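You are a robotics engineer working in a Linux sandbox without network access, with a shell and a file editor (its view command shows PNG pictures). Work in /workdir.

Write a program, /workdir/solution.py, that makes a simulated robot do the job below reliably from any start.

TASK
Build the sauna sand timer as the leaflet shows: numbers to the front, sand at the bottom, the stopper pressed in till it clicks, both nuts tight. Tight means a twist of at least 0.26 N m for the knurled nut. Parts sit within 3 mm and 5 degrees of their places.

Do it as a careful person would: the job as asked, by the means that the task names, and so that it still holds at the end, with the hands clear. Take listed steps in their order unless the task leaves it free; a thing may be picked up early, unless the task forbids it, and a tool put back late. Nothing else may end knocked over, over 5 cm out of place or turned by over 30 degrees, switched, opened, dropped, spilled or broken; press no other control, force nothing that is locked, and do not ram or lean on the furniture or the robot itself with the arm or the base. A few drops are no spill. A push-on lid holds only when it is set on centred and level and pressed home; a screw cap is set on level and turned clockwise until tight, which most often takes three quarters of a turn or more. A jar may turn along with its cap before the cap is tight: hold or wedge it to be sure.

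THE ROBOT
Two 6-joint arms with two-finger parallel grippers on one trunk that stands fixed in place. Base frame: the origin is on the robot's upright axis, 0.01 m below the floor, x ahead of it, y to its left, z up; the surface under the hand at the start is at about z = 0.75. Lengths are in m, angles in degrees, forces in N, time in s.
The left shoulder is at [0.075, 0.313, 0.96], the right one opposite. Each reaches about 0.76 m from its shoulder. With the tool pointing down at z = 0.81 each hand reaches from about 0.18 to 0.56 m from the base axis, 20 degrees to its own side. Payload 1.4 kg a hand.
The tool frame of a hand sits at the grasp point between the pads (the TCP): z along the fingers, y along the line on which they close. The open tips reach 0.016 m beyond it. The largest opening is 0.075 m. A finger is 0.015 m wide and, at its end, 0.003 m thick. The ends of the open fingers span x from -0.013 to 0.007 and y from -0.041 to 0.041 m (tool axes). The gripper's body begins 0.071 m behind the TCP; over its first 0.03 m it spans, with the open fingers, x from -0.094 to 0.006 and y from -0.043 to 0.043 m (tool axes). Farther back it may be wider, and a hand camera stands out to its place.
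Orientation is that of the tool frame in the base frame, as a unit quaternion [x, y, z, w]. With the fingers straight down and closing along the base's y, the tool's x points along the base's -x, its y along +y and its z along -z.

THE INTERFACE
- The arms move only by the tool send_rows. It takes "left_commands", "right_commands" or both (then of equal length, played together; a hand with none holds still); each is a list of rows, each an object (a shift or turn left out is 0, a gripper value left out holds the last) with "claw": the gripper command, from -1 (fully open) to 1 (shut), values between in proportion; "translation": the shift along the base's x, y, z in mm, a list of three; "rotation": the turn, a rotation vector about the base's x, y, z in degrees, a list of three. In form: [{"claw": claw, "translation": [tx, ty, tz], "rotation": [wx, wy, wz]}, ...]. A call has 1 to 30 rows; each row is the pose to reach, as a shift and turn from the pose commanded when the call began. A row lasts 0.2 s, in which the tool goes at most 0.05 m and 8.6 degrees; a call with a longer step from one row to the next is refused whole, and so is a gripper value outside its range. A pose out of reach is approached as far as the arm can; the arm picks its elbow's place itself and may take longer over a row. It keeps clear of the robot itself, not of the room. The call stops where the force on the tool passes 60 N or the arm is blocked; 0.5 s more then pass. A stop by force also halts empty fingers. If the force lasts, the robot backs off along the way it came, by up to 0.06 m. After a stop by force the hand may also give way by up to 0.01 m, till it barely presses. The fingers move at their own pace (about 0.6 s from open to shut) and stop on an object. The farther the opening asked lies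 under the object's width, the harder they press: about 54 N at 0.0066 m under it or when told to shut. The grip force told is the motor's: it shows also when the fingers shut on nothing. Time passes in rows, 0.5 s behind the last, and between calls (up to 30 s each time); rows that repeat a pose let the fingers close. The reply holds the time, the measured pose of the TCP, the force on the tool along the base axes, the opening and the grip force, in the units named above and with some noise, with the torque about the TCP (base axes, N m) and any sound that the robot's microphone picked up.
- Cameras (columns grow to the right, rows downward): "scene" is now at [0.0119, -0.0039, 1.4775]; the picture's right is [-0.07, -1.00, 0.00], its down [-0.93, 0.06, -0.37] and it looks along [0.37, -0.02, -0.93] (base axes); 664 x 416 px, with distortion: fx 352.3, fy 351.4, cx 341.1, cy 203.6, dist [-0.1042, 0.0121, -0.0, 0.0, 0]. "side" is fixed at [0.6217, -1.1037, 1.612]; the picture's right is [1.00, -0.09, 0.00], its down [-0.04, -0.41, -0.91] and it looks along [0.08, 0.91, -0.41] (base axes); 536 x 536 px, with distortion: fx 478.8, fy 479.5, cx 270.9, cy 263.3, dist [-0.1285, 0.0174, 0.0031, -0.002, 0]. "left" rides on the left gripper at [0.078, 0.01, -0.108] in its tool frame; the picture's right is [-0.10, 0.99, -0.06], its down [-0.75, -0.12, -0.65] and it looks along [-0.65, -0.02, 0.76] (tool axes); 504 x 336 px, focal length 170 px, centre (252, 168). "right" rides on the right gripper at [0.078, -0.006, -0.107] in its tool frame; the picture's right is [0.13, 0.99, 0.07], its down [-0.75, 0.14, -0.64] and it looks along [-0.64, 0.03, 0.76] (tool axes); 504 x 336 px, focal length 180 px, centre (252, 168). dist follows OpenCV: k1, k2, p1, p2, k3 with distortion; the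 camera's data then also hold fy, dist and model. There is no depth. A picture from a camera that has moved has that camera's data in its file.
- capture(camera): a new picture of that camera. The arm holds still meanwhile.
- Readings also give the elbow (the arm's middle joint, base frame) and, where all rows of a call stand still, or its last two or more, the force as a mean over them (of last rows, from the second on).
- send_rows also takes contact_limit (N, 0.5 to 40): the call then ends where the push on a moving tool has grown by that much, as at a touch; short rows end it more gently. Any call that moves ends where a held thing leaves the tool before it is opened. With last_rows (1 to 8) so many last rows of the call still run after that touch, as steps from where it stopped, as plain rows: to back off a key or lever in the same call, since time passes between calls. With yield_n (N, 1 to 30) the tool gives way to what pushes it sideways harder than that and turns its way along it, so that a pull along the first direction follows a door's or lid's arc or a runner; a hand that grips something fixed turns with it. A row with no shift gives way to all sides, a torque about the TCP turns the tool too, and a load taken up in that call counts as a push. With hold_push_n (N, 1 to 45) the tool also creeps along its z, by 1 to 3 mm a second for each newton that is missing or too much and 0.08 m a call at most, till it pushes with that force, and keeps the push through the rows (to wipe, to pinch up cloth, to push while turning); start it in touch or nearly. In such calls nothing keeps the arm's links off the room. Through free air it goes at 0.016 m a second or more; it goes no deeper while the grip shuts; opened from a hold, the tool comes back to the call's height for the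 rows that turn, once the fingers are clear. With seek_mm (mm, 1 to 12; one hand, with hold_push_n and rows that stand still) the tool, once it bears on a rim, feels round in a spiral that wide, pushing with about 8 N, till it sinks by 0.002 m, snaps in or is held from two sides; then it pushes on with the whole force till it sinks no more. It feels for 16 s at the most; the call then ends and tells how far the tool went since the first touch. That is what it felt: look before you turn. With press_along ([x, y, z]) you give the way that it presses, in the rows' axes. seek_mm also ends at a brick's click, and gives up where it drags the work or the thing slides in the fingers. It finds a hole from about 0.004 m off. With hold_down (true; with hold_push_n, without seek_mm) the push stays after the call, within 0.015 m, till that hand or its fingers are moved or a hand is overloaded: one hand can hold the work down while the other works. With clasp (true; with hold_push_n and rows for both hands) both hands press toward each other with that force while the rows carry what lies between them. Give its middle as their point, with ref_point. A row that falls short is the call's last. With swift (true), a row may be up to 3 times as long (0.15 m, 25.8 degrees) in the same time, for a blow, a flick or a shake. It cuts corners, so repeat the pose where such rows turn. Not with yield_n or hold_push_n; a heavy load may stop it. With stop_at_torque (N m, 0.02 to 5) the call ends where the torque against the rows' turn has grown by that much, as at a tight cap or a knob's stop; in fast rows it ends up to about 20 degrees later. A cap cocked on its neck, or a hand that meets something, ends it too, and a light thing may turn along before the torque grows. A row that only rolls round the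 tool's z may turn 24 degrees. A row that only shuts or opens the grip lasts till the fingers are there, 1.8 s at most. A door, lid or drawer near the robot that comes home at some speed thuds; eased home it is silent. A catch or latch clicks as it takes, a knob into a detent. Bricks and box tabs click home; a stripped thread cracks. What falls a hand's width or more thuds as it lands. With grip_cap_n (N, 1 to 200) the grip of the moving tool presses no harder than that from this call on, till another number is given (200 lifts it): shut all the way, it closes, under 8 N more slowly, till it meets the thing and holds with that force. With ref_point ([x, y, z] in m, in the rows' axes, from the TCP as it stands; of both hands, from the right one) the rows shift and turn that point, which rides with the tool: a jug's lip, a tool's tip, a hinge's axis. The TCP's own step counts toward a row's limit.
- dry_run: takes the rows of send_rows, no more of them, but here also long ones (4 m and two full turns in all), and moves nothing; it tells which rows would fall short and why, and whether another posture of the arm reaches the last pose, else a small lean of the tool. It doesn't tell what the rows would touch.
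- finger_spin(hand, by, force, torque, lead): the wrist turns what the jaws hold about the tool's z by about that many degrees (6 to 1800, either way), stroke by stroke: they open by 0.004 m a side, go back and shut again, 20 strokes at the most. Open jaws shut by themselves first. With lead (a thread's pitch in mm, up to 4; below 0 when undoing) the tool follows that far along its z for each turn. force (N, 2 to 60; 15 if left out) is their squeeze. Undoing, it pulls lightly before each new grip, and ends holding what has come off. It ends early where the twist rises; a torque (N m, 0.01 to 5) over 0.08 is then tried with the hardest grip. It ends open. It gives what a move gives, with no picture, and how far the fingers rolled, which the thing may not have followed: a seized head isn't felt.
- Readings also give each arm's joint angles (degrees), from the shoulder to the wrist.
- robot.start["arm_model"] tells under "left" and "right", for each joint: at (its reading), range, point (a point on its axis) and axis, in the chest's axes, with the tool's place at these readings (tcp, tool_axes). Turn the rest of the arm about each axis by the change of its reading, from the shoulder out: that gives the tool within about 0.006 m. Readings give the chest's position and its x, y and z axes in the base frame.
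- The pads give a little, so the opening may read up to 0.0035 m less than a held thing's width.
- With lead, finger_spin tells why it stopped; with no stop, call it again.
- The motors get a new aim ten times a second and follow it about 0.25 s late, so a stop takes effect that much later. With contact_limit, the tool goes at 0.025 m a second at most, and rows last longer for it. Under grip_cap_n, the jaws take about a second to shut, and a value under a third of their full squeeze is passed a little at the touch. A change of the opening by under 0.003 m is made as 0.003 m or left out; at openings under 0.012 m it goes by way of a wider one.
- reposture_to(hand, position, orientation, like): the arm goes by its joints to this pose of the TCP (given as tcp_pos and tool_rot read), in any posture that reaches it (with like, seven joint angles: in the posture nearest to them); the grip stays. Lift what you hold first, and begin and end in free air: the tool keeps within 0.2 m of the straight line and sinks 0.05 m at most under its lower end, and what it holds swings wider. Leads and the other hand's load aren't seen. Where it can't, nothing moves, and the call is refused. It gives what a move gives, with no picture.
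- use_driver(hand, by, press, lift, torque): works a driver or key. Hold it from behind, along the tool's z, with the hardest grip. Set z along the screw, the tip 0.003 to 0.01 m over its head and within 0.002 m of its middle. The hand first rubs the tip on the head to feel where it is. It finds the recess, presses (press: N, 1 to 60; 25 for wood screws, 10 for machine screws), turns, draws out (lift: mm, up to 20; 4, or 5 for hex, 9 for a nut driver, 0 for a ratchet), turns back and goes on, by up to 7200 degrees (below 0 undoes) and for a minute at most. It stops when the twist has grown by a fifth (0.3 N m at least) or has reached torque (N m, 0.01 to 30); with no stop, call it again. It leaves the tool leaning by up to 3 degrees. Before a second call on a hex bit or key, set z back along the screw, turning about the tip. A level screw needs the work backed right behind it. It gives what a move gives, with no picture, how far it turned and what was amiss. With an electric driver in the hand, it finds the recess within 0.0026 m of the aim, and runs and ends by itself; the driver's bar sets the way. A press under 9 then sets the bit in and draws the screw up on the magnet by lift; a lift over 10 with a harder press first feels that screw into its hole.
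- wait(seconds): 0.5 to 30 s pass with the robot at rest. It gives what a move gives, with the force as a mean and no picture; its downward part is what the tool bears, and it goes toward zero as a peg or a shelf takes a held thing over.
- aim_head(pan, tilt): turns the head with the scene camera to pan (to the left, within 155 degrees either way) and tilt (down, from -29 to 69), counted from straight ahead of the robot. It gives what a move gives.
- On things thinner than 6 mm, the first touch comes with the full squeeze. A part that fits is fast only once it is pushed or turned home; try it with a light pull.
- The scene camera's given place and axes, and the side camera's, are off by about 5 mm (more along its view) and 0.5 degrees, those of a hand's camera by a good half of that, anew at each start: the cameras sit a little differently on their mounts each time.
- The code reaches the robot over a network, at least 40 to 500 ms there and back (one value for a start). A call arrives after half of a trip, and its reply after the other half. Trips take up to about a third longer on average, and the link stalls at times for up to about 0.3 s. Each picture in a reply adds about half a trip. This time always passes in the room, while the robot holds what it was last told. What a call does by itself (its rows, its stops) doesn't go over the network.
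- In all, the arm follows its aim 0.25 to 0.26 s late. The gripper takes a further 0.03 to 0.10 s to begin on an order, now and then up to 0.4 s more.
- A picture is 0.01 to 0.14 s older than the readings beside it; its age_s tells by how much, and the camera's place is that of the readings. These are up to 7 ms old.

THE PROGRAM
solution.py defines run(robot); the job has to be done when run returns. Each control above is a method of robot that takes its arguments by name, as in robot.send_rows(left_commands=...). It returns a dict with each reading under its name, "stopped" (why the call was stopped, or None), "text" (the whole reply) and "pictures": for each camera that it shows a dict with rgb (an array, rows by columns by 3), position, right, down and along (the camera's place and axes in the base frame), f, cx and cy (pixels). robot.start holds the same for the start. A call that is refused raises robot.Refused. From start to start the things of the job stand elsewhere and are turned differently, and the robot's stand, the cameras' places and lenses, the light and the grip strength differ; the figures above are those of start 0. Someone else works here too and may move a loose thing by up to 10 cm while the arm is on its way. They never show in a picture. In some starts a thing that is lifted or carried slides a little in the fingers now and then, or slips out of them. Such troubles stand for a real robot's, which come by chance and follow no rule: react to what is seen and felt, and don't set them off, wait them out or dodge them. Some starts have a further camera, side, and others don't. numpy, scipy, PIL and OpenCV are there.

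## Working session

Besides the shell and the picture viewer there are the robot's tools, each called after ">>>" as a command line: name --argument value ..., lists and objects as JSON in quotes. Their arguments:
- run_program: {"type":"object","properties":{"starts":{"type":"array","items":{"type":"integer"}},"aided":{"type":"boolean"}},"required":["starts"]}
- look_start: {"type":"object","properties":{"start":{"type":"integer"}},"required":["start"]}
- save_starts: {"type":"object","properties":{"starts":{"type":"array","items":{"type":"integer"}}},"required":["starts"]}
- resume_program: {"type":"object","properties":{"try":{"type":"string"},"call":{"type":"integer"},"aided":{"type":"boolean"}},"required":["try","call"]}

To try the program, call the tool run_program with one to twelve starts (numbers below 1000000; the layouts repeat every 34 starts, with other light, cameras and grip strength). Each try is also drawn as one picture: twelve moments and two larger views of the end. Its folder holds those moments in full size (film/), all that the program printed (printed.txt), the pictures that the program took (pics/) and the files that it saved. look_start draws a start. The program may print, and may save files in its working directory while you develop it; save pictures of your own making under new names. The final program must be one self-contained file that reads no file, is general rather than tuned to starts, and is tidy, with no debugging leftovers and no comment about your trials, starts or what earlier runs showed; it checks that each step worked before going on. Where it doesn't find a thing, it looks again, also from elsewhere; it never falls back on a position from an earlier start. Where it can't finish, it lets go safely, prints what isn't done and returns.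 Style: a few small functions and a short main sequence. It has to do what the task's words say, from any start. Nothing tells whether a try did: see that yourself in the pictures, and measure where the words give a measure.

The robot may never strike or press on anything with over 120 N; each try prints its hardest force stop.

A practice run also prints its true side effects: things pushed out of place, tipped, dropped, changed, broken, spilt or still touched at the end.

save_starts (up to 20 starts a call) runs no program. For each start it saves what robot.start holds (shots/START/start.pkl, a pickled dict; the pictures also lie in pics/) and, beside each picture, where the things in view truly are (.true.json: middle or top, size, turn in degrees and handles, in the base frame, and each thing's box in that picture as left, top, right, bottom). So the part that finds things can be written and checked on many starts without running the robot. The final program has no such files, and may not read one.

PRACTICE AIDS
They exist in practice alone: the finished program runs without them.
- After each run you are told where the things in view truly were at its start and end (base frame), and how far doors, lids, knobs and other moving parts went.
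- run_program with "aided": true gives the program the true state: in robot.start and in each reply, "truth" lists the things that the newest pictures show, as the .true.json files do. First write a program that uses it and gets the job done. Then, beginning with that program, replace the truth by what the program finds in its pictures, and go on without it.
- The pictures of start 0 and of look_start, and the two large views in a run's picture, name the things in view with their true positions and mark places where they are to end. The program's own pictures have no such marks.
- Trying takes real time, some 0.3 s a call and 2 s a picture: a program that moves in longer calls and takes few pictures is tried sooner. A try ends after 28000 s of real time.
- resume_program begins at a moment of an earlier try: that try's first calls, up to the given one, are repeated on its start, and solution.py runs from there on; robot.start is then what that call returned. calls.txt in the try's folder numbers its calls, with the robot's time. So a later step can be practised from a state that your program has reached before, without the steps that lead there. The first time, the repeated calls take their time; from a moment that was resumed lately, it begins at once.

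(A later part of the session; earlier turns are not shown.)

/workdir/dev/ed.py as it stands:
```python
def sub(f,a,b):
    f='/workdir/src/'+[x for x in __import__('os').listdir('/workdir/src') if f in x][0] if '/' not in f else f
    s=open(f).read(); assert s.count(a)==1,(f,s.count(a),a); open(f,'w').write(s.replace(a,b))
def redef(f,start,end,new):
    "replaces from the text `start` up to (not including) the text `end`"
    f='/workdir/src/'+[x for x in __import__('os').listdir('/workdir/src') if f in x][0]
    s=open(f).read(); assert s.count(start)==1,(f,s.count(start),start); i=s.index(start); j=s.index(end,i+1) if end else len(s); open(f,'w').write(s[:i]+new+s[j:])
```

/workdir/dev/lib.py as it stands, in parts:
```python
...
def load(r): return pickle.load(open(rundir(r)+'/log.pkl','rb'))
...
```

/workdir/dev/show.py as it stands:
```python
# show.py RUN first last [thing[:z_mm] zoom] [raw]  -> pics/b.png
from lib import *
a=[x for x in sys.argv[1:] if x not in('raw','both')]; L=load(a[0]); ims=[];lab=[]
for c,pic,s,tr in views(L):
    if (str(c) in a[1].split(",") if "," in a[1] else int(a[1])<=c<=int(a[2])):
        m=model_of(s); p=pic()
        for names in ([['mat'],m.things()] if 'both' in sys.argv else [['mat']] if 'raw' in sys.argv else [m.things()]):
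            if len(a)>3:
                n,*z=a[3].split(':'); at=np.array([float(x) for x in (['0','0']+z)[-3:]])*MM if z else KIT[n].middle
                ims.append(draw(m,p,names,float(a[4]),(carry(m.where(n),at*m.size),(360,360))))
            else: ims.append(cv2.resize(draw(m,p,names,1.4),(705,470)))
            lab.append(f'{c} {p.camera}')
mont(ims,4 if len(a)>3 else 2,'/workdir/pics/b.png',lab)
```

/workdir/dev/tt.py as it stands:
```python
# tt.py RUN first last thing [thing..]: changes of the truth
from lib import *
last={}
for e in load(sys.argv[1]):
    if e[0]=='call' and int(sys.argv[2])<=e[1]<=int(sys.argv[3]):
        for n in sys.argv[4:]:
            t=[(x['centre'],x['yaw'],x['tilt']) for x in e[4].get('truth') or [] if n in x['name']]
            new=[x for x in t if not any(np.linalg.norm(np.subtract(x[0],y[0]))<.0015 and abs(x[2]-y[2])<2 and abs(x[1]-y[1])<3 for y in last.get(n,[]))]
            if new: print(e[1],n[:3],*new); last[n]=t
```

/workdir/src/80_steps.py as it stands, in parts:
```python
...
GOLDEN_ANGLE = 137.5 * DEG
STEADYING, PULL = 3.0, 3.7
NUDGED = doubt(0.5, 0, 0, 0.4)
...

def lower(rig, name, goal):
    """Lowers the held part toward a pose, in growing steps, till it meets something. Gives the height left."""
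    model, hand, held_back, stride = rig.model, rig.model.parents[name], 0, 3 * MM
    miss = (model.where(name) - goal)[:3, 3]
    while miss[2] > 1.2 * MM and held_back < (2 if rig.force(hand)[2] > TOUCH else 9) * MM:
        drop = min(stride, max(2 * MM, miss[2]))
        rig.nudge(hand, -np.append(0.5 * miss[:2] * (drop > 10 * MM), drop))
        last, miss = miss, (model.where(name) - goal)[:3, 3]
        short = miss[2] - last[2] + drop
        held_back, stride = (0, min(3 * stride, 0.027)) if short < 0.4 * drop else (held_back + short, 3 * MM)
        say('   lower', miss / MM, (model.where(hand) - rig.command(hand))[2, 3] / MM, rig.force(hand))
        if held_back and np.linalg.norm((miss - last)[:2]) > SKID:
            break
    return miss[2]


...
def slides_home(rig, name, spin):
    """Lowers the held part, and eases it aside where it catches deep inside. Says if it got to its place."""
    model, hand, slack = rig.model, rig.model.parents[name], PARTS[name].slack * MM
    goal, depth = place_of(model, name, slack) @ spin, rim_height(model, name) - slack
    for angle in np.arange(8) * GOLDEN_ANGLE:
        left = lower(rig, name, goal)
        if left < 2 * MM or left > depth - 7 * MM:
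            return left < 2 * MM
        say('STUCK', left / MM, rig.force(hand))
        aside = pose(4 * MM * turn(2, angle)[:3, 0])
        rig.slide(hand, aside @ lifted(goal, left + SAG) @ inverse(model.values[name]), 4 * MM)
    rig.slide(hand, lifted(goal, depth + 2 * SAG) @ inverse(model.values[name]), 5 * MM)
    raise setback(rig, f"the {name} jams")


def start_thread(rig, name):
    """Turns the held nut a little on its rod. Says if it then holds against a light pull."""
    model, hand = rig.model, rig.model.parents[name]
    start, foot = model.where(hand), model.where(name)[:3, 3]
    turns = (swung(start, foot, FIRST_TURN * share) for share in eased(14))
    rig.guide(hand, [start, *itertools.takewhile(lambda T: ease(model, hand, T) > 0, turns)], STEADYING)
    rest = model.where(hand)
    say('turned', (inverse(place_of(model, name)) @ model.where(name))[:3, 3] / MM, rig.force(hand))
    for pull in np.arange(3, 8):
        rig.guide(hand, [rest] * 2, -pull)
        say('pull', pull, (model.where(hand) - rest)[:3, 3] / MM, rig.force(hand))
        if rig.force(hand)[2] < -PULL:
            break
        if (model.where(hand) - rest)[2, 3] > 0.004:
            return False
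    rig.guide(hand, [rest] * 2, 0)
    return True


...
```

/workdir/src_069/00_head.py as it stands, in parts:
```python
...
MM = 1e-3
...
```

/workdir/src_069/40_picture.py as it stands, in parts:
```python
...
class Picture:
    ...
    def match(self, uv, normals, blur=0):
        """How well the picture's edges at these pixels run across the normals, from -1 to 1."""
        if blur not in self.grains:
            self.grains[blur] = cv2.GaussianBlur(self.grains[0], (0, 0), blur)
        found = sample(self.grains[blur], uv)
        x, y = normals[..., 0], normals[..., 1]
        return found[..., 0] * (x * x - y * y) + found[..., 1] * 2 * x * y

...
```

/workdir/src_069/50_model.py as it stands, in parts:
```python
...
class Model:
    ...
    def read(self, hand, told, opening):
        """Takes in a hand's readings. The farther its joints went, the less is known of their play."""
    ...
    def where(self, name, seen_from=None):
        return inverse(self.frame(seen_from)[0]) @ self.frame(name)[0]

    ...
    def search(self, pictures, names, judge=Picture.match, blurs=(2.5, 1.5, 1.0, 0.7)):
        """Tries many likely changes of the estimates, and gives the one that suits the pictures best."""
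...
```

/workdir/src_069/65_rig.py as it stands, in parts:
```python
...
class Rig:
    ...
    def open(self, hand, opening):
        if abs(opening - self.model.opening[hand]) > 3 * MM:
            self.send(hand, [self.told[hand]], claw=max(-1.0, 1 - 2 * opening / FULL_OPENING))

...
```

```bash
cd /workdir/dev; cat > t_pull.py <<'E'
import glob,re,sys
for d in sorted(glob.glob('/workdir/runs/'+sys.argv[1]+'_start*')):
    try: L=open(d+'/log.txt').read().splitlines()
    except: continue
    cur=None; name=''
    for i,l in enumerate(L):
        m=re.search(r'> insert (nut \d)',l)
        if m: name=m[1]
        if re.match(r'\[\d+\] turned',l):
            c=re.findall(r'\(([^)]*)\)',l)[0]; P=[]; j=i+1
            while ' pull ' in L[j]:
                a,b=re.findall(r'\(([^)]*)\)',L[j]); P.append(f"{a.split()[2]}/{b.split()[2][1:]}"); j+=1
            free=float(P[-1].split('/')[0])>4 and float(P[-1].split('/')[1] or 0)<=3.7 if P else None
            if len(sys.argv)<3 or free or float(P[-1].split('/')[0])>2.5: print(d[-12:].replace('_start',' '),l.split()[0],name[-1],'FREE' if free else 'held',c.split()[2],*P)
E
python t_pull.py '0[67][04678]' x; python t_pull.py '0[67][04678]' | wc -l
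```

```text
060 114 [713] 2 held 6.0 2.1/1.5 2.6/2.6 2.9/3.4 3.6/2.5 3.9/3.8
064 228 [441] 1 held 6.3 1.4/1.1 1.7/2.7 2.8/3.3 2.9/4.8
064 233 [456] 1 held 5.1 2.0/0.8 2.2/1.8 2.3/2.5 2.6/4.5
064 234 [679] 2 held 8.0 2.1/0.1 2.2/3.0 2.9/2.2 3.2/3.8
064 236 [517] 1 held 7.2 2.2/2.2 2.7/3.4 3.0/2.6 3.2/4.3
064 236 [727] 2 held 7.6 1.4/0.5 1.4/0.6 1.8/2.3 2.0/3.2 2.6/4.0
064 237 [458] 1 held 6.2 1.4/.8 1.7/0.7 2.1/3.4 2.6/4.1
064 237 [599] 2 held 6.3 1.5/3.7 2.2/3.2 2.9/3.6 2.8/4.0
067 212 [590] 2 held 5.6 1.7/2.0 2.2/3.4 2.6/4.2
067 228 [595] 2 held 5.5 1.2/1.7 1.9/3.3 2.3/1.8 2.6/3.2 3.1/4.2
067 229 [734] 2 held 5.7 2.5/0.9 2.6/4.3
067 235 [604] 1 held 4.9 1.6/2.2 1.5/2.8 2.0/3.1 2.1/2.0 2.9/5.1
067 235 [796] 2 held 5.4 1.3/1.7 1.7/1.3 2.1/2.2 2.4/2.4 2.7/4.3
067 238 [654] 2 held 7.9 1.6/1.2 1.8/1.5 2.2/2.0 2.6/2.7 2.8/4.1
067 239 [732] 2 held 6.5 2.2/1.6 2.4/2.7 2.7/3.2 3.9/4.9
067 240 [582] 1 held 6.2 2.6/1.7 3.1/3.2 3.2/3.5 3.8/4.1
067 242 [819] 2 held 4.9 1.4/0.4 1.9/2.0 2.3/2.5 2.8/3.0 3.2/4.1
068 245 [704] 2 held 5.9 2.1/3.0 2.3/3.2 2.8/3.4 3.0/4.6
068 246 [619] 2 held 5.7 1.7/0.7 2.0/2.1 2.3/3.6 2.8/2.9 3.8/3.4
068 247 [496] 1 held 5.5 2.2/2.4 2.5/3.2 2.6/3.6 3.5/4.1
068 247 [742] 2 held 6.8 1.2/2.2 1.4/2.0 3.8/3.1 3.7/3.7 4.5/5.7
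068 253 [417] 1 held 8.8 1.6/0.2 2.1/2.2 2.2/3.5 3.4/3.3 3.8/5.3
068 253 [580] 2 held 6.9 1.1/.1 1.5/1.4 1.8/2.1 2.6/2.7 3.0/1.9
068 255 [796] 2 held 5.4 1.9/3.3 2.2/3.0 2.5/2.3 3.2/3.5 3.4/3.8
070 256 [707] 2 FREE 6.1 1.5/1.5 2.0/2.9 2.7/3.6 4.5/3.2
070 256 [713] 2 FREE 15.4 1.2/2.3 2.2/2.8 2.2/3.3 5.0/3.2
070 256 [725] 2 held 13.4 1.2/1.6 1.6/3.5 2.1/2.5 3.4/3.4 3.8/3.1
070 263 [519] 1 held 5.7 1.6/3.4 1.9/2.7 2.3/3.0 2.7/3.9
070 263 [694] 2 held 5.6 2.5/2.2 3.0/3.6 3.7/3.0 4.2/3.8
070 268 [673] 2 held 7.8 2.7/0.1 2.9/1.2 3.7/2.2 3.9/4.7
070 269 [504] 1 held 6.0 1.3/1.2 1.7/1.5 1.8/2.4 2.5/3.3 2.6/5.1
070 270 [753] 2 held 7.4 2.0/1.3 2.1/0.9 3.0/4.7
070 275 [657] 1 held 7.0 2.4/1.9 2.6/2.0 3.1/3.5 3.5/5.8
87
```

```bash
cd /workdir/dev; python t_pull.py '0[3-7]?' x 2>&1 | grep FREE | head -50; python t_pull.py '0[3-7]?' | wc -l;  python t_pull.py '0[67][04678]' | awk '{print $7,$8,$9,$10}' | python -c "
import sys,numpy as np
R=[[tuple(map(lambda v:float(v or 0),p.split('/'))) for p in l.split()] for l in sys.stdin]
for k in range(4):
    a=np.array([r[k] for r in R if len(r)>k]); print(k+3,len(a),'rise',np.percentile(a[:,0],[0,10,50,90,100]),'force',np.percentile(a[:,1],[0,10,50,90,100]))
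"
```

```text
0
3 87 rise [0.2  0.82 1.4  2.14 2.7 ] force [0.   0.36 1.5  3.44 4.4 ]
4 83 rise [0.4  0.84 1.7  2.48 3.1 ] force [0.5  1.22 3.   4.3  5.3 ]
5 65 rise [0.7  0.94 2.1  2.96 3.8 ] force [1.4 2.2 3.3 4.4 5.5]
6 51 rise [0.8 1.5 2.6 3.8 5. ] force [2.  2.7 3.8 4.8 6.6]Traceback (most recent call last):
  File "/workdir/dev/t_pull.py", line 12, in <module>
    a,b=re.findall(r'\(([^)]*)\)',L[j]); P.append(f"{a.split()[2]}/{b.split()[2][1:]}"); j+=1
    ^^^
ValueError: not enough values to unpack (expected 2, got 1)
```

```bash
cd /workdir/runs; for r in $(ls -d 0[3-6]*_start* ); do f=$r/log.txt; [ -f $f ] || continue; n=$(grep -c "^\[[0-9]*\] turned" $f); k=$(grep -c "> insert nut" $f); [ $n -gt $k ] && echo $r $n $k; done; cd ../dev;  python t_pull.py '05[5-9]' x 2>&1 | grep FREE | head -20; python t_pull.py '06[0-9]' x 2>&1 | grep FREE | head; grep -n "FIRST_TURN" ../src/*.py
```

```text
063_start222 3 2
063 222 [678] 2 FREE 7.4 1.1/.2 2.2/1.8 6.2/1.0
../src/75_plan.py:42:FIRST_TURN = 45 * DEG
../src/75_plan.py:75:    return [place_of(model, name, PARTS[name].slack * MM) @ turn(2, -FIRST_TURN * (kind(name) == "nut")),
../src/80_steps.py:269:    turns = (swung(start, foot, FIRST_TURN * share) for share in eased(14))
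```

```bash
cd /workdir/dev; cat > t_low.py <<'E'
import glob,re,sys,collections
n=collections.Counter()
for d in sorted(glob.glob('/workdir/runs/'+sys.argv[1]+'_start*')):
    try: L=open(d+'/log.txt').read().splitlines()
    except: continue
    name=''; seq=[]; grip=''
    def flush():
        if seq and sys.argv[2] in name:
            n[d[-12:-9]]+=1
            if any('STUCK' in s for s in seq) or len(sys.argv)>3: print(d[-12:].replace('_start',' '),c0,name,grip,' | '.join(seq[:9]), sum('STUCK' in s for s in seq))
    for l in L:
        m=re.search(r'> insert (.*?)( [\d.]+ min)?$',l)
        if m: flush(); name=m[1]; seq=[]; c0=l.split()[0]; grip=g
        if re.match(r'\[\d+\] grip',l): g=l.split()[-5][0]+l.split()[-1]
        if '  lower' in l:
            a,b=re.findall(r'\(([^)]*)\)',l); a=a.split(); seq.append(f"{a[0]},{a[1]},{float(a[2]):.0f} {b.split()[2]}")
        if 'STUCK' in l: seq.append('STUCK')
    flush()
print(n)
E
python t_low.py '0[67][0-9]' spindle | cut -c1-260; python t_low.py '070' spindle all | cut -c1-200 | head -12
```

```text
060 114 [200] spindle 1 r34.0 -0.3,0.4,117 0.1 | 1.9,1.1,111 2.4 | 20.9,8.0,113 4.9 | STUCK | 3.5,2.6,119 -0.3 | 4.1,3.0,120 0.3 | 4.6,3.3,118 0.0 | 5.1,3.5,117 0.6 | 5.8,1.3,123 1.5 1
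062 206 [120] spindle 1 l50.0 0.6,-0.7,116 0.0 | 2.8,-1.1,111 4.9 | STUCK | 1.6,-0.8,115 -0.5 | 1.9,-0.8,115 -0.5 | 2.4,-0.9,113 0.8 | 6.8,-2.4,111 4.7 | STUCK | 1.6,-1.4,112 -0.1 3
062 213 [197] spindle 1 l42.0 0.1,0.0,111 0.2 | -0.0,0.1,104 2.6 | 15.9,-5.2,95 4.3 | STUCK | 4.6,0.0,97 -1.6 | 4.6,-0.1,97 -0.8 | 4.4,-0.9,96 -1.4 | 4.2,-1.5,95 1.6 | STUCK 2
062 213 [249] spindle 2 l50.0 0.6,-0.1,112 1.3 | 1.0,-0.4,106 1.7 | 21.4,-4.0,107 8.3 | STUCK | 6.2,-2.6,116 0.2 | 6.3,-2.6,115 0.2 | 6.1,-2.6,112 0.5 | 6.4,-2.6,106 2.6 | 8.1,-2.9,85 1.4 1
/062 37 [196] spindle 1 l42.0 -0.5,-0.1,109 1.1 | 2.7,-0.4,105 2.5 | STUCK | 0.9,-0.2,111 -0.5 | 0.9,-0.2,111 1.8 | 1.2,0.0,109 0.3 | 4.3,-1.5,105 3.7 | STUCK | -1.0,0.3,104 0.6 2
063 215 [198] spindle 1 r50.0 0.0,-0.3,114 -0.2 | 1.1,0.2,108 3.7 | STUCK | 0.8,0.3,113 0.3 | 0.8,0.4,112 0.8 | 1.0,0.4,110 0.0 | 3.3,1.4,108 4.2 | STUCK | 0.9,1.0,109 0.0 2
063 222 [198] spindle 1 l50.0 -0.6,-0.3,111 0.8 | 0.4,-1.2,106 5.2 | STUCK | 0.4,-1.0,113 -0.5 | 0.6,-1.0,112 1.1 | 0.8,-0.8,111 1.0 | 1.1,-1.0,106 0.9 | 3.2,-2.6,106 4.7 | STUCK 2
063 225 [231] spindle 2 l50.0 0.7,-0.4,120 1.3 | 0.2,-0.3,116 0.5 | 2.0,-1.3,111 3.3 | STUCK | 2.3,-1.5,118 0.5 | 2.2,-1.4,117 0.0 | 2.3,-1.5,116 0.1 | 2.2,-1.2,112 -0.5 | 9.2,-4.6,112 3.2 2
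064 204 [189] spindle 2 l50.0 3.1,0.6,124 4.2 | 0.1,0.8,119 0.5 | 0.1,0.7,111 1.8 | 17.4,-5.6,103 4.3 | STUCK | 4.0,-1.8,103 -0.6 | 4.3,-2.0,103 -1.2 | 4.6,-2.0,103 -0.5 | 4.9,-2.0,102 0.3 1
064 229 [263] spindle 2 l50.0 0.2,0.1,109 0.2 | 2.6,-0.8,106 4.8 | STUCK | 1.4,-0.6,112 -0.4 | 1.4,-0.7,112 0.1 | 1.4,-0.7,110 1.5 | 1.4,-0.7,108 0.2 | 8.3,-2.7,108 6.0 | STUCK 2
064 233 [120] spindle 1 l50.0 1.5,-0.5,116 4.5 | 0.0,0.2,113 0.1 | 0.6,-0.4,105 1.2 | 11.5,-5.3,104 7.9 | STUCK | 5.0,-4.2,112 0.6 | 5.1,-4.2,112 -0.1 | 5.2,-4.2,109 0.2 | 5.4,-4.5,105 5.7 5
064 236 [212] spindle 1 r42.0 -0.3,0.8,116 0.5 | 0.5,1.1,108 3.2 | 16.7,4.4,97 3.2 | STUCK | 4.8,2.3,102 -0.5 | 4.8,2.3,102 0.4 | 5.1,2.4,100 0.3 | 4.8,2.2,98 -0.5 | 5.0,1.9,93 0.3 1
067 228 [125] spindle 1 l50.0 0.5,-0.7,116 0.4 | 1.4,-1.5,111 4.3 | STUCK | 1.7,-1.9,118 0.9 | 1.5,-1.7,117 0.0 | 1.4,-1.4,113 1.1 | 4.2,-3.4,112 5.1 | STUCK | 1.4,-1.6,112 0.3 2
067 239 [274] spindle 2 l42.0 -0.0,-0.3,117 0.0 | 1.9,-1.5,112 4.3 | STUCK | 1.0,-0.9,117 -0.2 | 1.1,-0.9,116 0.1 | 1.7,-1.2,116 0.4 | 1.8,-1.2,114 1.3 | 5.9,-2.4,112 2.3 | STUCK 2
067 240 [271] spindle 1 l50.0 0.8,-0.0,118 -0.1 | 0.7,-0.2,110 2.8 | 27.6,-9.3,112 10.1 | STUCK | 5.0,-1.7,113 -3.1 | 5.0,-1.7,113 -1.1 | 5.1,-1.5,112 -0.8 | 6.2,-2.0,111 0.3 | STUCK 5
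067 240 [341] spindle 2 l50.0 -0.5,-0.5,117 -0.8 | 0.9,-0.5,110 3.0 | 33.8,-1.8,113 9.0 | STUCK | 4.9,-1.0,115 0.7 | 4.9,-1.1,115 0.7 | 4.8,-0.9,113 0.2 | 4.8,-0.9,111 1.1 | 5.1,-1.0,103 1.2 1
067 242 [208] spindle 1 r34.0 -0.8,-0.1,108 0.5 | 1.8,0.8,104 2.4 | STUCK | 0.5,0.1,108 -0.6 | 0.5,0.2,108 0.5 | 0.8,0.3,107 0.4 | 1.2,0.5,106 0.1 | STUCK | -0.9,-0.7,105 0.7 4
067 243 [257] spindle 1 r42.0 5.6,2.3,122 2.0 | 8.5,2.8,122 1.4 | 8.8,3.1,122 4.2 | -0.5,0.2,116 0.5 | 0.1,0.6,110 1.9 | 19.0,5.4,112 7.3 | STUCK | 3.0,2.5,118 -0.5 | 2.8,2.4,117 0.1 1
067 244 [349] spindle 1 r42.0 0.0,0.8,111 1.2 | 0.4,0.9,104 0.4 | 20.7,8.8,106 7.0 | STUCK | 5.0,4.6,113 -0.3 | 5.2,4.7,113 0.3 | 5.1,4.7,111 0.1 | 5.5,4.8,104 2.0 | 6.8,4.7,82 1.1 1
067 244 [398] spindle 2 l50.0 0.4,-0.3,108 1.3 | -0.2,0.3,105 0.1 | 1.1,-0.8,105 3.3 | STUCK | 1.1,-0.4,111 -0.5 | 1.2,-0.7,111 -0.3 | 1.2,-0.6,109 0.3 | 1.7,-0.9,105 6.2 | STUCK 2
068 250 [196] spindle 1 r34.0 -0.3,-0.6,116 1.2 | 2.7,0.9,111 2.5 | STUCK | 1.5,0.1,117 0.2 | 1.5,0.1,117 0.7 | 1.5,0.1,115 0.9 | 1.7,0.2,113 0.3 | 5.4,1.3,111 1.8 | 8.2,2.2,112 4.3 3
068 253 [121] spindle 1 l58.0 -0.2,-0.2,110 0.7 | 0.6,-1.3,106 3.9 | STUCK | 1.5,-1.2,111 0.5 | 1.5,-1.3,111 0.7 | 1.6,-1.4,108 0.8 | 3.3,-2.0,100 0.1 | 2.8,-1.3,74 0.4 | 2.5,-0.7,47 0.6 1
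068 255 [332] spindle 2 l50.0 0.0,-0.2,111 0.8 | 0.1,-0.3,108 0.9 | 4.0,-1.7,106 3.7 | STUCK | 0.7,-0.7,111 0.0 | 0.7,-0.8,111 0.4 | 0.9,-0.7,110 0.9 | 1.1,-0.8,108 0.3 | 9.0,-3.8,107 5.5 3
070 259 [266] spindle 1 l50.0 1.0,-0.2,121 1.1 | 1.3,-0.3,113 0.6 | 15.0,-9.3,113 8.9 | STUCK | 3.2,-2.6,109 -0.6 | STUCK | 2.8,-2.4,109 0.3 | 2.8,-2.4,108 0.9 | 2.9,-2.4,104 0.7 2
070 259 [314] spindle 2 l50.0 2.8,-1.4,122 1.7 | 3.0,-1.6,122 5.7 | 0.3,0.9,118 0.6 | 0.7,0.5,110 2.4 | 17.4,-6.7,110 7.9 | STUCK | 3.6,-2.3,108 0.0 | STUCK | 3.5,-1.9,109 -0.5 2
070 268 [191] spindle 2 l58.0 -0.4,0.5,117 1.5 | 0.2,-0.4,109 4.5 | 8.4,0.4,110 14.8 | STUCK | 2.3,-0.6,114 -0.5 | 2.3,-0.6,114 0.6 | 2.3,-0.6,110 1.0 | 2.5,-1.1,108 6.2 | STUCK 5
070 274 [457] spindle 1 l50.0 0.8,0.5,116 0.8 | 1.6,0.0,110 4.4 | 17.7,-5.5,112 11.6 | STUCK | 5.3,-2.1,116 -0.1 | 5.3,-2.1,116 -0.3 | 6.0,-2.3,114 0.8 | 7.4,-3.3,108 0.2 | 15.7,-5.5,99 8.5 8
070 274 [512] spindle 1 l50.0 1.8,-0.7,118 0.5 | 0.6,-0.4,113 1.4 | 1.0,0.1,104 0.7 | 0.7,0.2,77 1.1 | 1.0,-0.3,49 1.1 | 12.0,-5.4,32 1.7 | 10.2,-7.6,4 5.9 | 10.5,-7.8,4 5.2 | STUCK 8
070 274 [615] spindle 1 l50.0 1.1,-0.7,116 1.1 | 2.1,-1.1,107 -0.1 | 1.0,-0.3,80 0.6 | 0.4,-0.3,53 0.0 | 8.8,-3.7,33 0.5 | 25.4,-10.1,25 4.4 | STUCK | -0.9,-3.2,26 -0.8 | 0.9,-3.6,26 1.2 8
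070 274 [664] spindle 1 l50.0 0.5,0.3,116 0.8 | 0.6,0.2,107 -0.2 | 1.2,-0.0,81 2.3 | 1.1,-0.3,52 1.0 | 2.9,-0.8,28 1.6 | 21.0,-7.7,17 2.8 | STUCK | 0.7,-4.3,16 0.3 | 0.8,-4.3,16 0.6 8
070 274 [760] spindle 1 l50.0 -0.6,-0.0,113 1.3 | -0.3,0.1,106 0.4 | 0.9,-0.4,78 -0.5 | 0.9,-0.3,52 0.2 | 1.0,-0.4,25 1.0 | 8.5,-3.6,5 1.2 | 12.1,-4.9,3 2.6 | STUCK | 0.2,-1.9,3 0.4 6
070 275 [192] spindle 1 l42.0 0.3,-1.1,110 0.3 | 1.1,-1.4,104 3.1 | 18.5,-7.0,108 9.0 | STUCK | 4.7,-3.7,113 -1.0 | 4.7,-3.7,113 0.5 | 4.5,-3.5,111 0.3 | 4.6,-3.7,105 2.9 | 4.9,-3.8,82 1.0 1
070 275 [268] spindle 2 l26.0 -0.1,0.1,109 0.0 | 1.6,-0.5,105 2.2 | STUCK | 0.4,-0.1,105 0.9 | 0.5,-0.2,105 0.0 | 1.8,-0.5,105 0.7 | 3.9,-1.0,105 0.7 | STUCK | -0.4,0.6,110 0.0 8
Counter({'070': 36, '067': 30, '068': 30, '064': 25, '063': 18, '062': 9, '060': 3, '/06': 3})
070 256 [41] spindle 1 l50.0 0.2,-0.1,21 1.9 | 0.2,-0.0,12 0.5 | 0.5,-0.1,0 1.2 0
070 256 [214] spindle 1 l50.0 3.1,-2.6,118 2.1 | 1.6,-0.5,119 2.6 | 2.3,-1.0,117 2.6 | -0.6,-0.4,112 0.7 | -0.5,-0.4,104 1.1 | 0.4,-0.8,79 0.8 | 0.7,-1.0,53 0.9 | 0.7,-0.3,25 0.7 | 0.8,-0.3,1 -0.2 0
070 256 [278] spindle 2 l50.0 -0.0,0.1,112 -1.4 | 0.3,-0.0,102 1.1 | 0.3,-0.6,75 1.0 | 0.5,-0.5,50 1.7 | 0.5,-0.3,22 0.8 | 0.7,-0.4,0 0.3 0
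070 259 [38] spindle 1 l50.0 0.3,-0.6,22 0.8 | 0.7,-0.6,13 0.0 | 0.1,-0.5,-0 1.0 0
070 259 [266] spindle 1 l50.0 1.0,-0.2,121 1.1 | 1.3,-0.3,113 0.6 | 15.0,-9.3,113 8.9 | STUCK | 3.2,-2.6,109 -0.6 | STUCK | 2.8,-2.4,109 0.3 | 2.8,-2.4,108 0.9 | 2.9,-2.4,104 0.7 2
070 259 [314] spindle 2 l50.0 2.8,-1.4,122 1.7 | 3.0,-1.6,122 5.7 | 0.3,0.9,118 0.6 | 0.7,0.5,110 2.4 | 17.4,-6.7,110 7.9 | STUCK | 3.6,-2.3,108 0.0 | STUCK | 3.5,-1.9,109 -0.5 2
070 261 [61] spindle 1 l50.0 0.7,0.2,21 0.2 | 0.5,0.1,13 -0.5 | 0.2,-0.2,-0 1.4 0
070 261 [235] spindle 1 r50.0 -0.8,-0.9,112 0.5 | -0.1,-0.8,104 1.1 | 0.2,0.5,76 0.7 | 0.6,0.4,49 -0.3 | 1.5,0.2,23 0.0 | 1.5,0.2,1 0.2 0
070 261 [276] spindle 2 r42.0 0.0,-0.2,112 0.7 | 0.2,-0.2,104 0.9 | 1.1,0.3,77 0.4 | 0.5,0.1,48 0.8 | 1.0,-0.1,23 0.5 | 1.1,0.0,1 0.1 0
070 263 [40] spindle 1 l50.0 1.7,0.7,26 2.1 | 0.5,0.1,20 1.0 | 1.0,-0.1,12 0.5 | 0.2,0.1,0 0.9 0
070 263 [217] spindle 1 l42.0 0.5,-0.8,113 1.1 | 0.7,-1.1,111 0.2 | 0.7,-1.0,100 0.0 | 0.4,-1.0,74 0.2 | 0.7,-1.1,46 0.8 | 0.6,-1.2,20 0.8 | 0.9,-1.1,2 -0.4 | 0.9,-1.1,0 0.3 0
070 263 [257] spindle 2 l50.0 0.3,-0.6,108 0.6 | 0.7,-0.8,100 0.5 | 0.8,-0.8,75 0.5 | 1.3,-0.8,51 1.0 | 1.4,-1.1,22 0.7 | 1.5,-1.1,2 0.3 | 1.6,-1.0,-0 0.8 0
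```

```bash
cd /workdir/dev; python tt.py 070_start274 455 480 spindle base; python show.py 070_start274 "468,469," 0 "spindle 1" 2 both
```

```text
455 spi ([0.296, 0.501, 0.8], 12.0, 0) ([0.345, 0.381, 0.841], 168.0, 0)
455 bas ([0.444, 0.218, 0.823], -80.0, 0)
458 spi ([0.451, 0.169, 0.983], 123.0, 1)
459 spi ([0.45, 0.169, 0.963], 123.0, 1)
462 spi ([0.449, 0.166, 0.951], 123.0, 1)
466 spi ([0.451, 0.164, 0.948], 122.0, 0)
470 spi ([0.452, 0.164, 0.939], 123.0, 0)
471 spi ([0.452, 0.164, 0.936], 123.0, 0)
472 spi ([0.452, 0.164, 0.931], 123.0, 0)
473 spi ([0.462, 0.161, 0.934], 123.0, 1)
473 bas ([0.449, 0.217, 0.827], -80.0, 5)
474 spi ([0.453, 0.164, 0.937], 123.0, 5)
474 bas ([0.443, 0.219, 0.831], -81.0, 2)
477 spi ([0.454, 0.163, 0.935], 123.0, 5)
478 spi ([0.455, 0.163, 0.929], 123.0, 4)
479 spi ([0.46, 0.162, 0.92], 123.0, 3)
479 bas ([0.448, 0.218, 0.83], -81.0, 5)
480 spi ([0.453, 0.163, 0.921], 123.0, 5)
480 bas ([0.442, 0.218, 0.831], -81.0, 3)
```

View /workdir/pics/b.png

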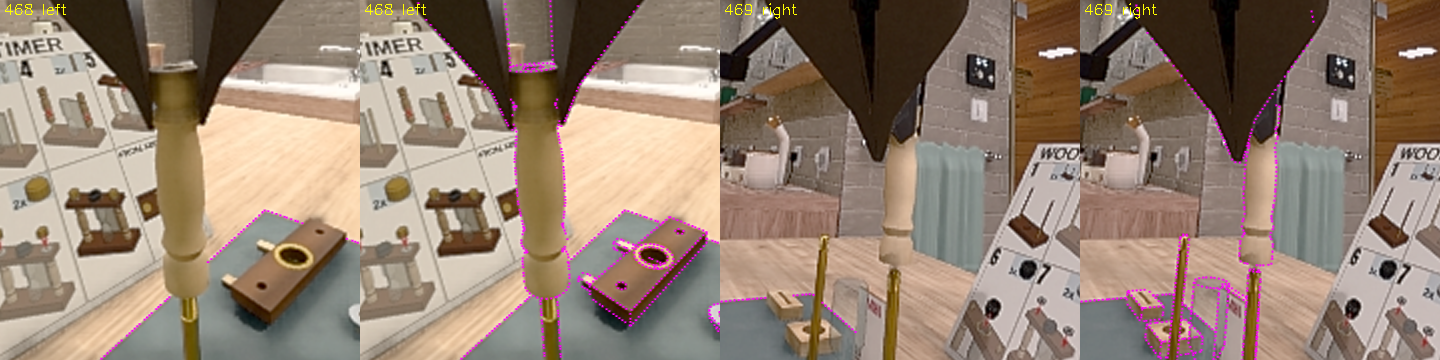

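```bash
cd /workdir/dev; export OMP_NUM_THREADS=1 OPENBLAS_NUM_THREADS=1; cat > /tmp/e3.py <<'E'
from ed import *
sub('steps','STEADYING, PULL = 3.0, 3.7','STEADYING, PULL = 3.0, 2.7')
sub('steps','''    for pull in np.arange(3, 8):''','''    for pull in range(3, 7):''')
sub('steps','''(model.where(hand) - rest)[2, 3] > 0.004:''','''(model.where(hand) - rest)[2, 3] > 5 * MM:''')
sub('steps','''Says if it then holds against a light pull."""''','''Says if it then holds against a pull too light to lift the timer."""''')
sub('steps','''def lower(rig, name, goal):
    """Lowers the held part toward a pose, in growing steps, till it meets something. Gives the height left."""
''','''def lower(rig, name, goal, depth):
    """Lowers the held part toward a pose so deep under the rim, till it meets something. Gives the height left.

    The steps grow only once the part is well in, since a long one against a catch would lever the base up.
    """
''')
sub('steps','''        held_back, stride = (0, min(3 * stride, 0.027)) if short < 0.4 * drop else (held_back + short, 3 * MM)
''','''        longest = (4 if miss[2] > depth - 19 * MM else 20) * MM
        held_back, stride = (0, min(3 * stride, longest)) if short < 0.4 * drop else (held_back + short, 3 * MM)
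''')
sub('steps','left = lower(rig, name, goal)','left = lower(rig, name, goal, depth)')
E
PYTHONPATH=. python /tmp/e3.py; grep -n "lower(" ../src/*.py; python t_sc.py '070' | cut -c1-200; awk -F'[][]' '$2>=20 && $2<=125' ../runs/070_start274/log.txt | grep -v "sight\|settle" | cut -c1-130 | head -70
```

```text
../src/80_steps.py:228:def lower(rig, name, goal, depth):
../src/80_steps.py:259:        left = lower(rig, name, goal, depth)
70 256 123 taps 4 st 0 r e 22 err [-0.5 -2. ] yaw 0.0 5.0 tilt 1 1.0
70 259 123 taps 1 st 0 r e 27 err [-0.2 -1. ] yaw 0.0 -0.0 tilt 0 0.3
70 261 141 taps 1 st 0 r e 18 err [0.5 0. ] yaw -1.0 -0.4 tilt 0 0.6
70 263 139 taps 2 st 0 r e 26 err [ 0.2 -0.3] yaw -2.0 -0.6 tilt 0 0.2
70 266 48 taps 1 st 0 l e 42 err [ 0.2 -1.3] yaw 1.0 -0.1 tilt 1 0.1
70 268 49 taps 2 st 0 l f 66 err [-1.4 -0.8] yaw 0.0 0.0 tilt 0 0.4
70 269 121 taps 1 st 0 r e 19 err [ 0.2 -0.9] yaw -1.0 0.1 tilt 1 0.2
70 270 121 taps 2 st 0 r e 27 err [ 0.9 -0.4] yaw 0.0 0.4 tilt 1 0.5
70 271 52 taps 1 st 0 l f 72 err [ 0.6 -0.2] yaw 0.0 0.2 tilt 0 0.6
70 274 47 taps 30 st 0 l e 80 err [ 0.6 -4.4] yaw 0.0 1.0 tilt 0 0.4
70 274 164 taps 30 st 0 l e 80 err [-0.5 -4.4] yaw 0.0 0.3 tilt 0 0.5
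70 274 329 taps 1 st 0 l e 25 err [-0.5 -1.8] yaw 0.0 0.3 tilt 1 0.2
70 275 118 taps 1 st 0 l e 58 err [-0.4  0.6] yaw 1.0 -0.2 tilt 1 0.3
70 284 118 taps 7 st 0 r e 19 err [-1.1 -0.8] yaw -1.0 0.5 tilt 1 0.2
[20] > read_scale
[20] > come_close scale
[23] > confirm scale
[23] < confirm scale True
[23] marks [20] 1
[23] > take scale
[23] grip scale left 0.87 0.87 48.71 82.0
[27] > confirm scale
[27] < confirm scale True
[30] > confirm scale
[30] < confirm scale True
[32] width 48.71 48.0 34.8
[33] lifted (-2.5 -1.0 36.5) (-0.3 0.5 -0.0) (1.1 1.0 0.1)
[35] held (-1.3 0.7 0.6) (0.0 0.3 3.5) at (-299.7 16.6 27.8)
[35] SHIFTED scale (9.1 -0.5 1.8) (-1.2 5.2 -6.2)
[35] spin 0.99
[35] > insert scale
[37] view 2.79
[43] held (2.7 -1.4 0.4) (2.5 1.9 5.3) at (1.0 -3.2 16.9)
[43] SHIFTED scale (-10.8 1.3 3.1) (-2.2 -5.6 -4.4)
[47] held (-0.2 -0.1 -0.4) (-0.0 -0.3 -0.9) at (-0.9 0.3 17.5)
[48] tap (0.0 0.0 0.0) (-0.6 -0.2 -0.7) (-0.1 0.4 0.1) (0.7 0.2 1.0)
[49]    lower (-1.1 -0.2 6.0) 7.06 (-0.1 -0.6 1.3)
[50]    lower (-1.0 -0.2 5.7) 12.76 (1.3 0.0 7.5)
[51] tap (-0.4 0.4 0.0) (-2.1 1.2 -0.7) (-0.1 0.4 0.1) (-0.6 1.2 0.8)
[52]    lower (-0.3 -0.2 6.2) 7.36 (1.0 0.0 2.2)
[53] tap (0.1 -0.8 0.0) (-0.6 -0.9 -0.8) (-0.1 0.0 -0.1) (-0.1 0.7 1.2)
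[54]    lower (0.5 -1.1 6.3) 7.46 (0.0 0.5 1.7)
[55]    lower (0.5 -1.2 6.2) 10.36 (0.3 -0.3 5.5)
[56] tap (0.6 0.8 0.0) (-0.8 0.3 -0.5) (-0.3 0.3 -0.2) (0.0 0.8 0.7)
[57]    lower (0.3 -0.0 6.3) 7.48 (-0.2 -0.1 0.9)
[58]    lower (0.4 -0.0 5.9) 13.38 (0.4 0.0 7.1)
[59] tap (-1.1 -0.2 0.0) (-1.9 0.0 -1.6) (0.2 0.4 -0.1) (0.2 0.3 0.9)
[60]    lower (-1.9 -0.1 6.2) 7.44 (0.1 0.5 2.6)
[61] tap (1.0 -0.7 0.0) (0.6 -1.6 -0.6) (-0.2 0.1 -0.2) (0.7 0.7 0.9)
[62]    lower (-0.1 -1.5 6.2) 7.47 (0.1 0.1 0.9)
[63]    lower (-0.1 -1.7 5.9) 13.38 (1.6 -0.4 8.4)
[67] held (-0.0 -0.2 -0.8) (-0.1 -0.3 -1.3) at (-1.2 -0.9 19.4)
[68] tap (-0.0 0.0 0.0) (-0.4 0.2 1.0) (0.1 -0.0 0.2) (-0.7 0.1 0.5)
[69]    lower (-0.3 -0.0 6.6) 7.25 (-0.6 0.5 2.2)
[70]    lower (-0.3 -0.0 6.4) 13.65 (0.3 -0.1 4.5)
[71] tap (-0.3 -0.5 0.0) (-1.3 -1.5 -0.2) (0.2 0.1 0.1) (0.0 -0.1 -0.3)
[72]    lower (-1.3 -1.7 6.5) 7.34 (-0.6 -0.4 1.7)
[73]    lower (-1.3 -1.7 6.2) 13.54 (0.1 0.8 5.4)
[74] tap (0.7 0.3 0.0) (-0.1 -0.1 0.1) (0.2 0.2 0.2) (0.3 -0.1 1.7)
[75]    lower (-0.0 -0.1 6.7) 7.56 (-0.1 0.5 2.3)
[76]    lower (0.1 -0.2 6.4) 13.96 (1.3 0.3 7.0)
[77] tap (-0.9 0.4 0.0) (-2.0 -0.5 -0.6) (-0.3 0.0 0.0) (0.0 -0.5 0.5)
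[78]    lower (-2.3 -0.4 6.6) 7.48 (0.0 0.6 0.7)
[79]    lower (-2.3 -0.5 6.5) 10.38 (0.0 1.0 2.4)
[80] tap (0.5 -1.0 0.0) (0.2 -1.1 0.2) (-0.1 -0.1 -0.1) (-0.5 -0.2 0.9)
[81]    lower (0.8 -1.2 6.6) 7.38 (-0.6 -0.1 1.7)
[82]    lower (1.0 -1.2 6.3) 13.67 (0.9 -0.7 9.1)
[83] tap (0.4 1.2 0.0) (-0.2 0.0 -0.9) (-0.3 0.1 0.0) (0.0 0.1 0.3)
[84]    lower (-0.3 -0.4 6.7) 7.5 (1.6 -0.2 2.0)
[85]    lower (-0.0 0.2 6.7) 10.48 (0.9 -1.1 5.1)
[89] held (-0.2 -0.3 -1.0) (-0.1 -0.4 -2.1) at (0.1 -2.0 17.5)
[90] tap (-0.0 -0.0 0.0) (-1.4 -0.1 -0.2) (0.2 0.2 0.1) (0.4 0.4 0.8)
[91]    lower (0.7 -0.5 6.8) 7.46 (-0.3 -0.2 1.2)
[92] tap (0.6 -0.1 0.0) (-0.2 -0.4 -0.3) (0.1 -0.1 -0.0) (0.9 -0.4 0.0)
[93]    lower (1.4 -1.1 7.0) 7.67 (-0.3 0.7 0.7)
[94] tap (-0.5 0.8 0.0) (-0.1 0.4 0.2) (0.3 -0.1 0.2) (0.6 -0.3 0.7)
[95]    lower (-0.1 0.3 6.9) 7.65 (0.0 -0.3 2.4)
[96]    lower (0.3 0.2 6.6) 14.25 (0.5 0.0 6.7)
[97] tap (-0.1 -1.1 0.0) (-1.7 -1.4 -0.3) (0.3 0.2 0.0) (1.4 0.5 0.6)
[98]    lower (-0.4 -1.7 6.7) 7.45 (0.8 -0.5 3.0)
[99]    lower (-0.3 -1.7 6.6) 10.35 (0.4 -0.3 3.4)
[100] tap (1.0 0.8 0.0) (0.7 0.8 0.1) (0.1 0.1 -0.0) (0.4 0.6 0.8)
[101]    lower (0.8 0.8 6.6) 7.36 (0.1 0.1 1.5)
[102]    lower (0.9 0.7 6.3) 13.67 (1.2 -0.7 7.9)
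```

```bash
cd /workdir/dev; export OMP_NUM_THREADS=1 OPENBLAS_NUM_THREADS=1; cat t_sc.py; python - <<'E'
from lib import *
for e in load('070_start274'):
    if e[0]=='call' and (44<=e[1]<=60 or 329<=e[1]<=336):
        print(e[1],e[2],[(x['centre'],x['yaw'],x['tilt'],x['foot_top_z']) for x in e[4].get('truth') or [] if 'scale' in x['name'] or 'base' in x['name']])
E
python show.py 070_start274 "46,47," 0 scale 2 both
```

```text
# at the first tap of each insertion of the scale: what the model had wrong, and how many taps it took
from lib import *
np.set_printoptions(precision=1,suppress=True)
for r in sorted(glob.glob(f'/workdir/runs/{sys.argv[1]}_*')):
    r=r.split('/')[-1]; L=load(r); txt=open(f'/workdir/runs/{r}/log.txt').read()
    for part in txt.split('> insert scale')[1:]:
        part=re.split(r'! insert|placed',part)[0]; taps=[int(c) for c in re.findall(r'\[(\d+)\] tap',part)]
        if not taps: continue
        c=taps[0]-1; m=rig_at(L,c,'send').model; h=m.parents['scale']
        tr={t['name']:t for e in L if e[0]=='call' and c-8<e[1]<=c for t in e[4].get('truth') or []}
        if 'timer base' not in tr: tr['timer base']=next((t for e in L if e[0]=='call' for t in e[4].get('truth') or [] if t['name']=='timer base'),None)
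        s,b=tr['minute scale'],tr['timer base']; B=m.where('base'); T=m.where('scale','base')
        true=(np.array(s['centre'])-b['centre'])@B[:3,:3]; mod=carry(T,KIT['scale'].middle*m.size)
        print(r[1:3],r[9:],c,f"taps {len(taps)} st {part.count('STUCK')}",h[0],'f' if m.opening[h]<.01 else 'e',round(np.degrees(np.arcsin(-m.where(h)[2,2]))),'err',((true-mod)/MM)[:2],'yaw',(s['yaw']-b['yaw']+90)%180-90,'%.1f'%(heading(T)/DEG),'tilt',s['tilt'],'%.1f'%(np.arccos(T[2,2])/DEG))
44 send_rows [([0.458, 0.222, 0.834], -80.0, 0, [0.782, 0.886]), ([0.443, 0.219, 0.823], -80.0, 0, [0.751, 0.894])]
45 wait [([0.458, 0.222, 0.834], -80.0, 0, [0.782, 0.886]), ([0.443, 0.219, 0.823], -80.0, 0, [0.751, 0.894])]
46 capture [([0.458, 0.222, 0.834], -80.0, 0, [0.782, 0.886]), ([0.443, 0.219, 0.823], -80.0, 0, [0.751, 0.894])]
47 capture [([0.458, 0.222, 0.834], -80.0, 0, [0.782, 0.886]), ([0.443, 0.219, 0.823], -80.0, 0, [0.751, 0.894])]
48 send_rows [([0.458, 0.222, 0.825], -81.0, 0, [0.773, 0.876]), ([0.443, 0.219, 0.823], -80.0, 0, [0.751, 0.894])]
49 send_rows [([0.458, 0.222, 0.823], -81.0, 0, [0.771, 0.874]), ([0.443, 0.219, 0.823], -80.0, 0, [0.751, 0.894])]
50 send_rows [([0.458, 0.222, 0.823], -81.0, 0, [0.771, 0.874]), ([0.443, 0.219, 0.823], -80.0, 0, [0.751, 0.894])]
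51 send_rows [([0.456, 0.223, 0.824], -81.0, 0, [0.773, 0.876]), ([0.443, 0.219, 0.823], -80.0, 0, [0.751, 0.894])]
52 send_rows [([0.458, 0.222, 0.823], -81.0, 0, [0.771, 0.874]), ([0.443, 0.218, 0.823], -80.0, 0, [0.751, 0.894])]
53 send_rows [([0.458, 0.221, 0.824], -81.0, 0, [0.773, 0.876]), ([0.443, 0.218, 0.823], -80.0, 0, [0.751, 0.894])]
54 send_rows [([0.458, 0.221, 0.823], -81.0, 0, [0.771, 0.874]), ([0.443, 0.218, 0.823], -80.0, 0, [0.751, 0.894])]
55 send_rows [([0.458, 0.221, 0.823], -81.0, 0, [0.771, 0.874]), ([0.443, 0.219, 0.823], -80.0, 0, [0.751, 0.894])]
56 send_rows [([0.458, 0.222, 0.825], -81.0, 0, [0.773, 0.877]), ([0.443, 0.218, 0.823], -80.0, 0, [0.751, 0.894])]
57 send_rows [([0.458, 0.222, 0.823], -81.0, 0, [0.771, 0.874]), ([0.443, 0.218, 0.823], -80.0, 0, [0.751, 0.894])]
58 send_rows [([0.458, 0.222, 0.823], -81.0, 0, [0.771, 0.874]), ([0.443, 0.219, 0.823], -80.0, 0, [0.751, 0.894])]
59 send_rows [([0.457, 0.221, 0.824], -81.0, 0, [0.772, 0.875]), ([0.443, 0.218, 0.823], -80.0, 0, [0.751, 0.894])]
60 send_rows [([0.457, 0.221, 0.823], -81.0, 0, [0.771, 0.874]), ([0.443, 0.218, 0.823], -80.0, 0, [0.751, 0.894])]
329 capture [([0.461, 0.222, 0.825], -80.0, 1, [0.774, 0.877]), ([0.444, 0.218, 0.823], -80.0, 0, [0.751, 0.894])]
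330 send_rows [([0.462, 0.222, 0.82], -80.0, 1, [0.768, 0.872]), ([0.444, 0.218, 0.823], -80.0, 0, [0.751, 0.894])]
331 send_rows [([0.462, 0.221, 0.817], -80.0, 1, [0.765, 0.869]), ([0.444, 0.218, 0.823], -80.0, 0, [0.751, 0.894])]
332 send_rows [([0.463, 0.221, 0.811], -80.0, 1, [0.759, 0.863]), ([0.444, 0.218, 0.823], -80.0, 0, [0.751, 0.894])]
333 send_rows [([0.459, 0.22, 0.811], -80.0, 6, [0.759, 0.862]), ([0.444, 0.218, 0.823], -80.0, 0, [0.751, 0.894])]
334 send_rows [([0.459, 0.22, 0.811], -80.0, 6, [0.759, 0.862]), ([0.444, 0.218, 0.823], -80.0, 0, [0.751, 0.894])]
335 wait [([0.459, 0.22, 0.811], -80.0, 6, [0.759, 0.862]), ([0.444, 0.218, 0.823], -80.0, 0, [0.751, 0.894])]
336 capture [([0.459, 0.22, 0.811], -80.0, 6, [0.759, 0.862]), ([0.444, 0.218, 0.823], -80.0, 0, [0.751, 0.894])]
```

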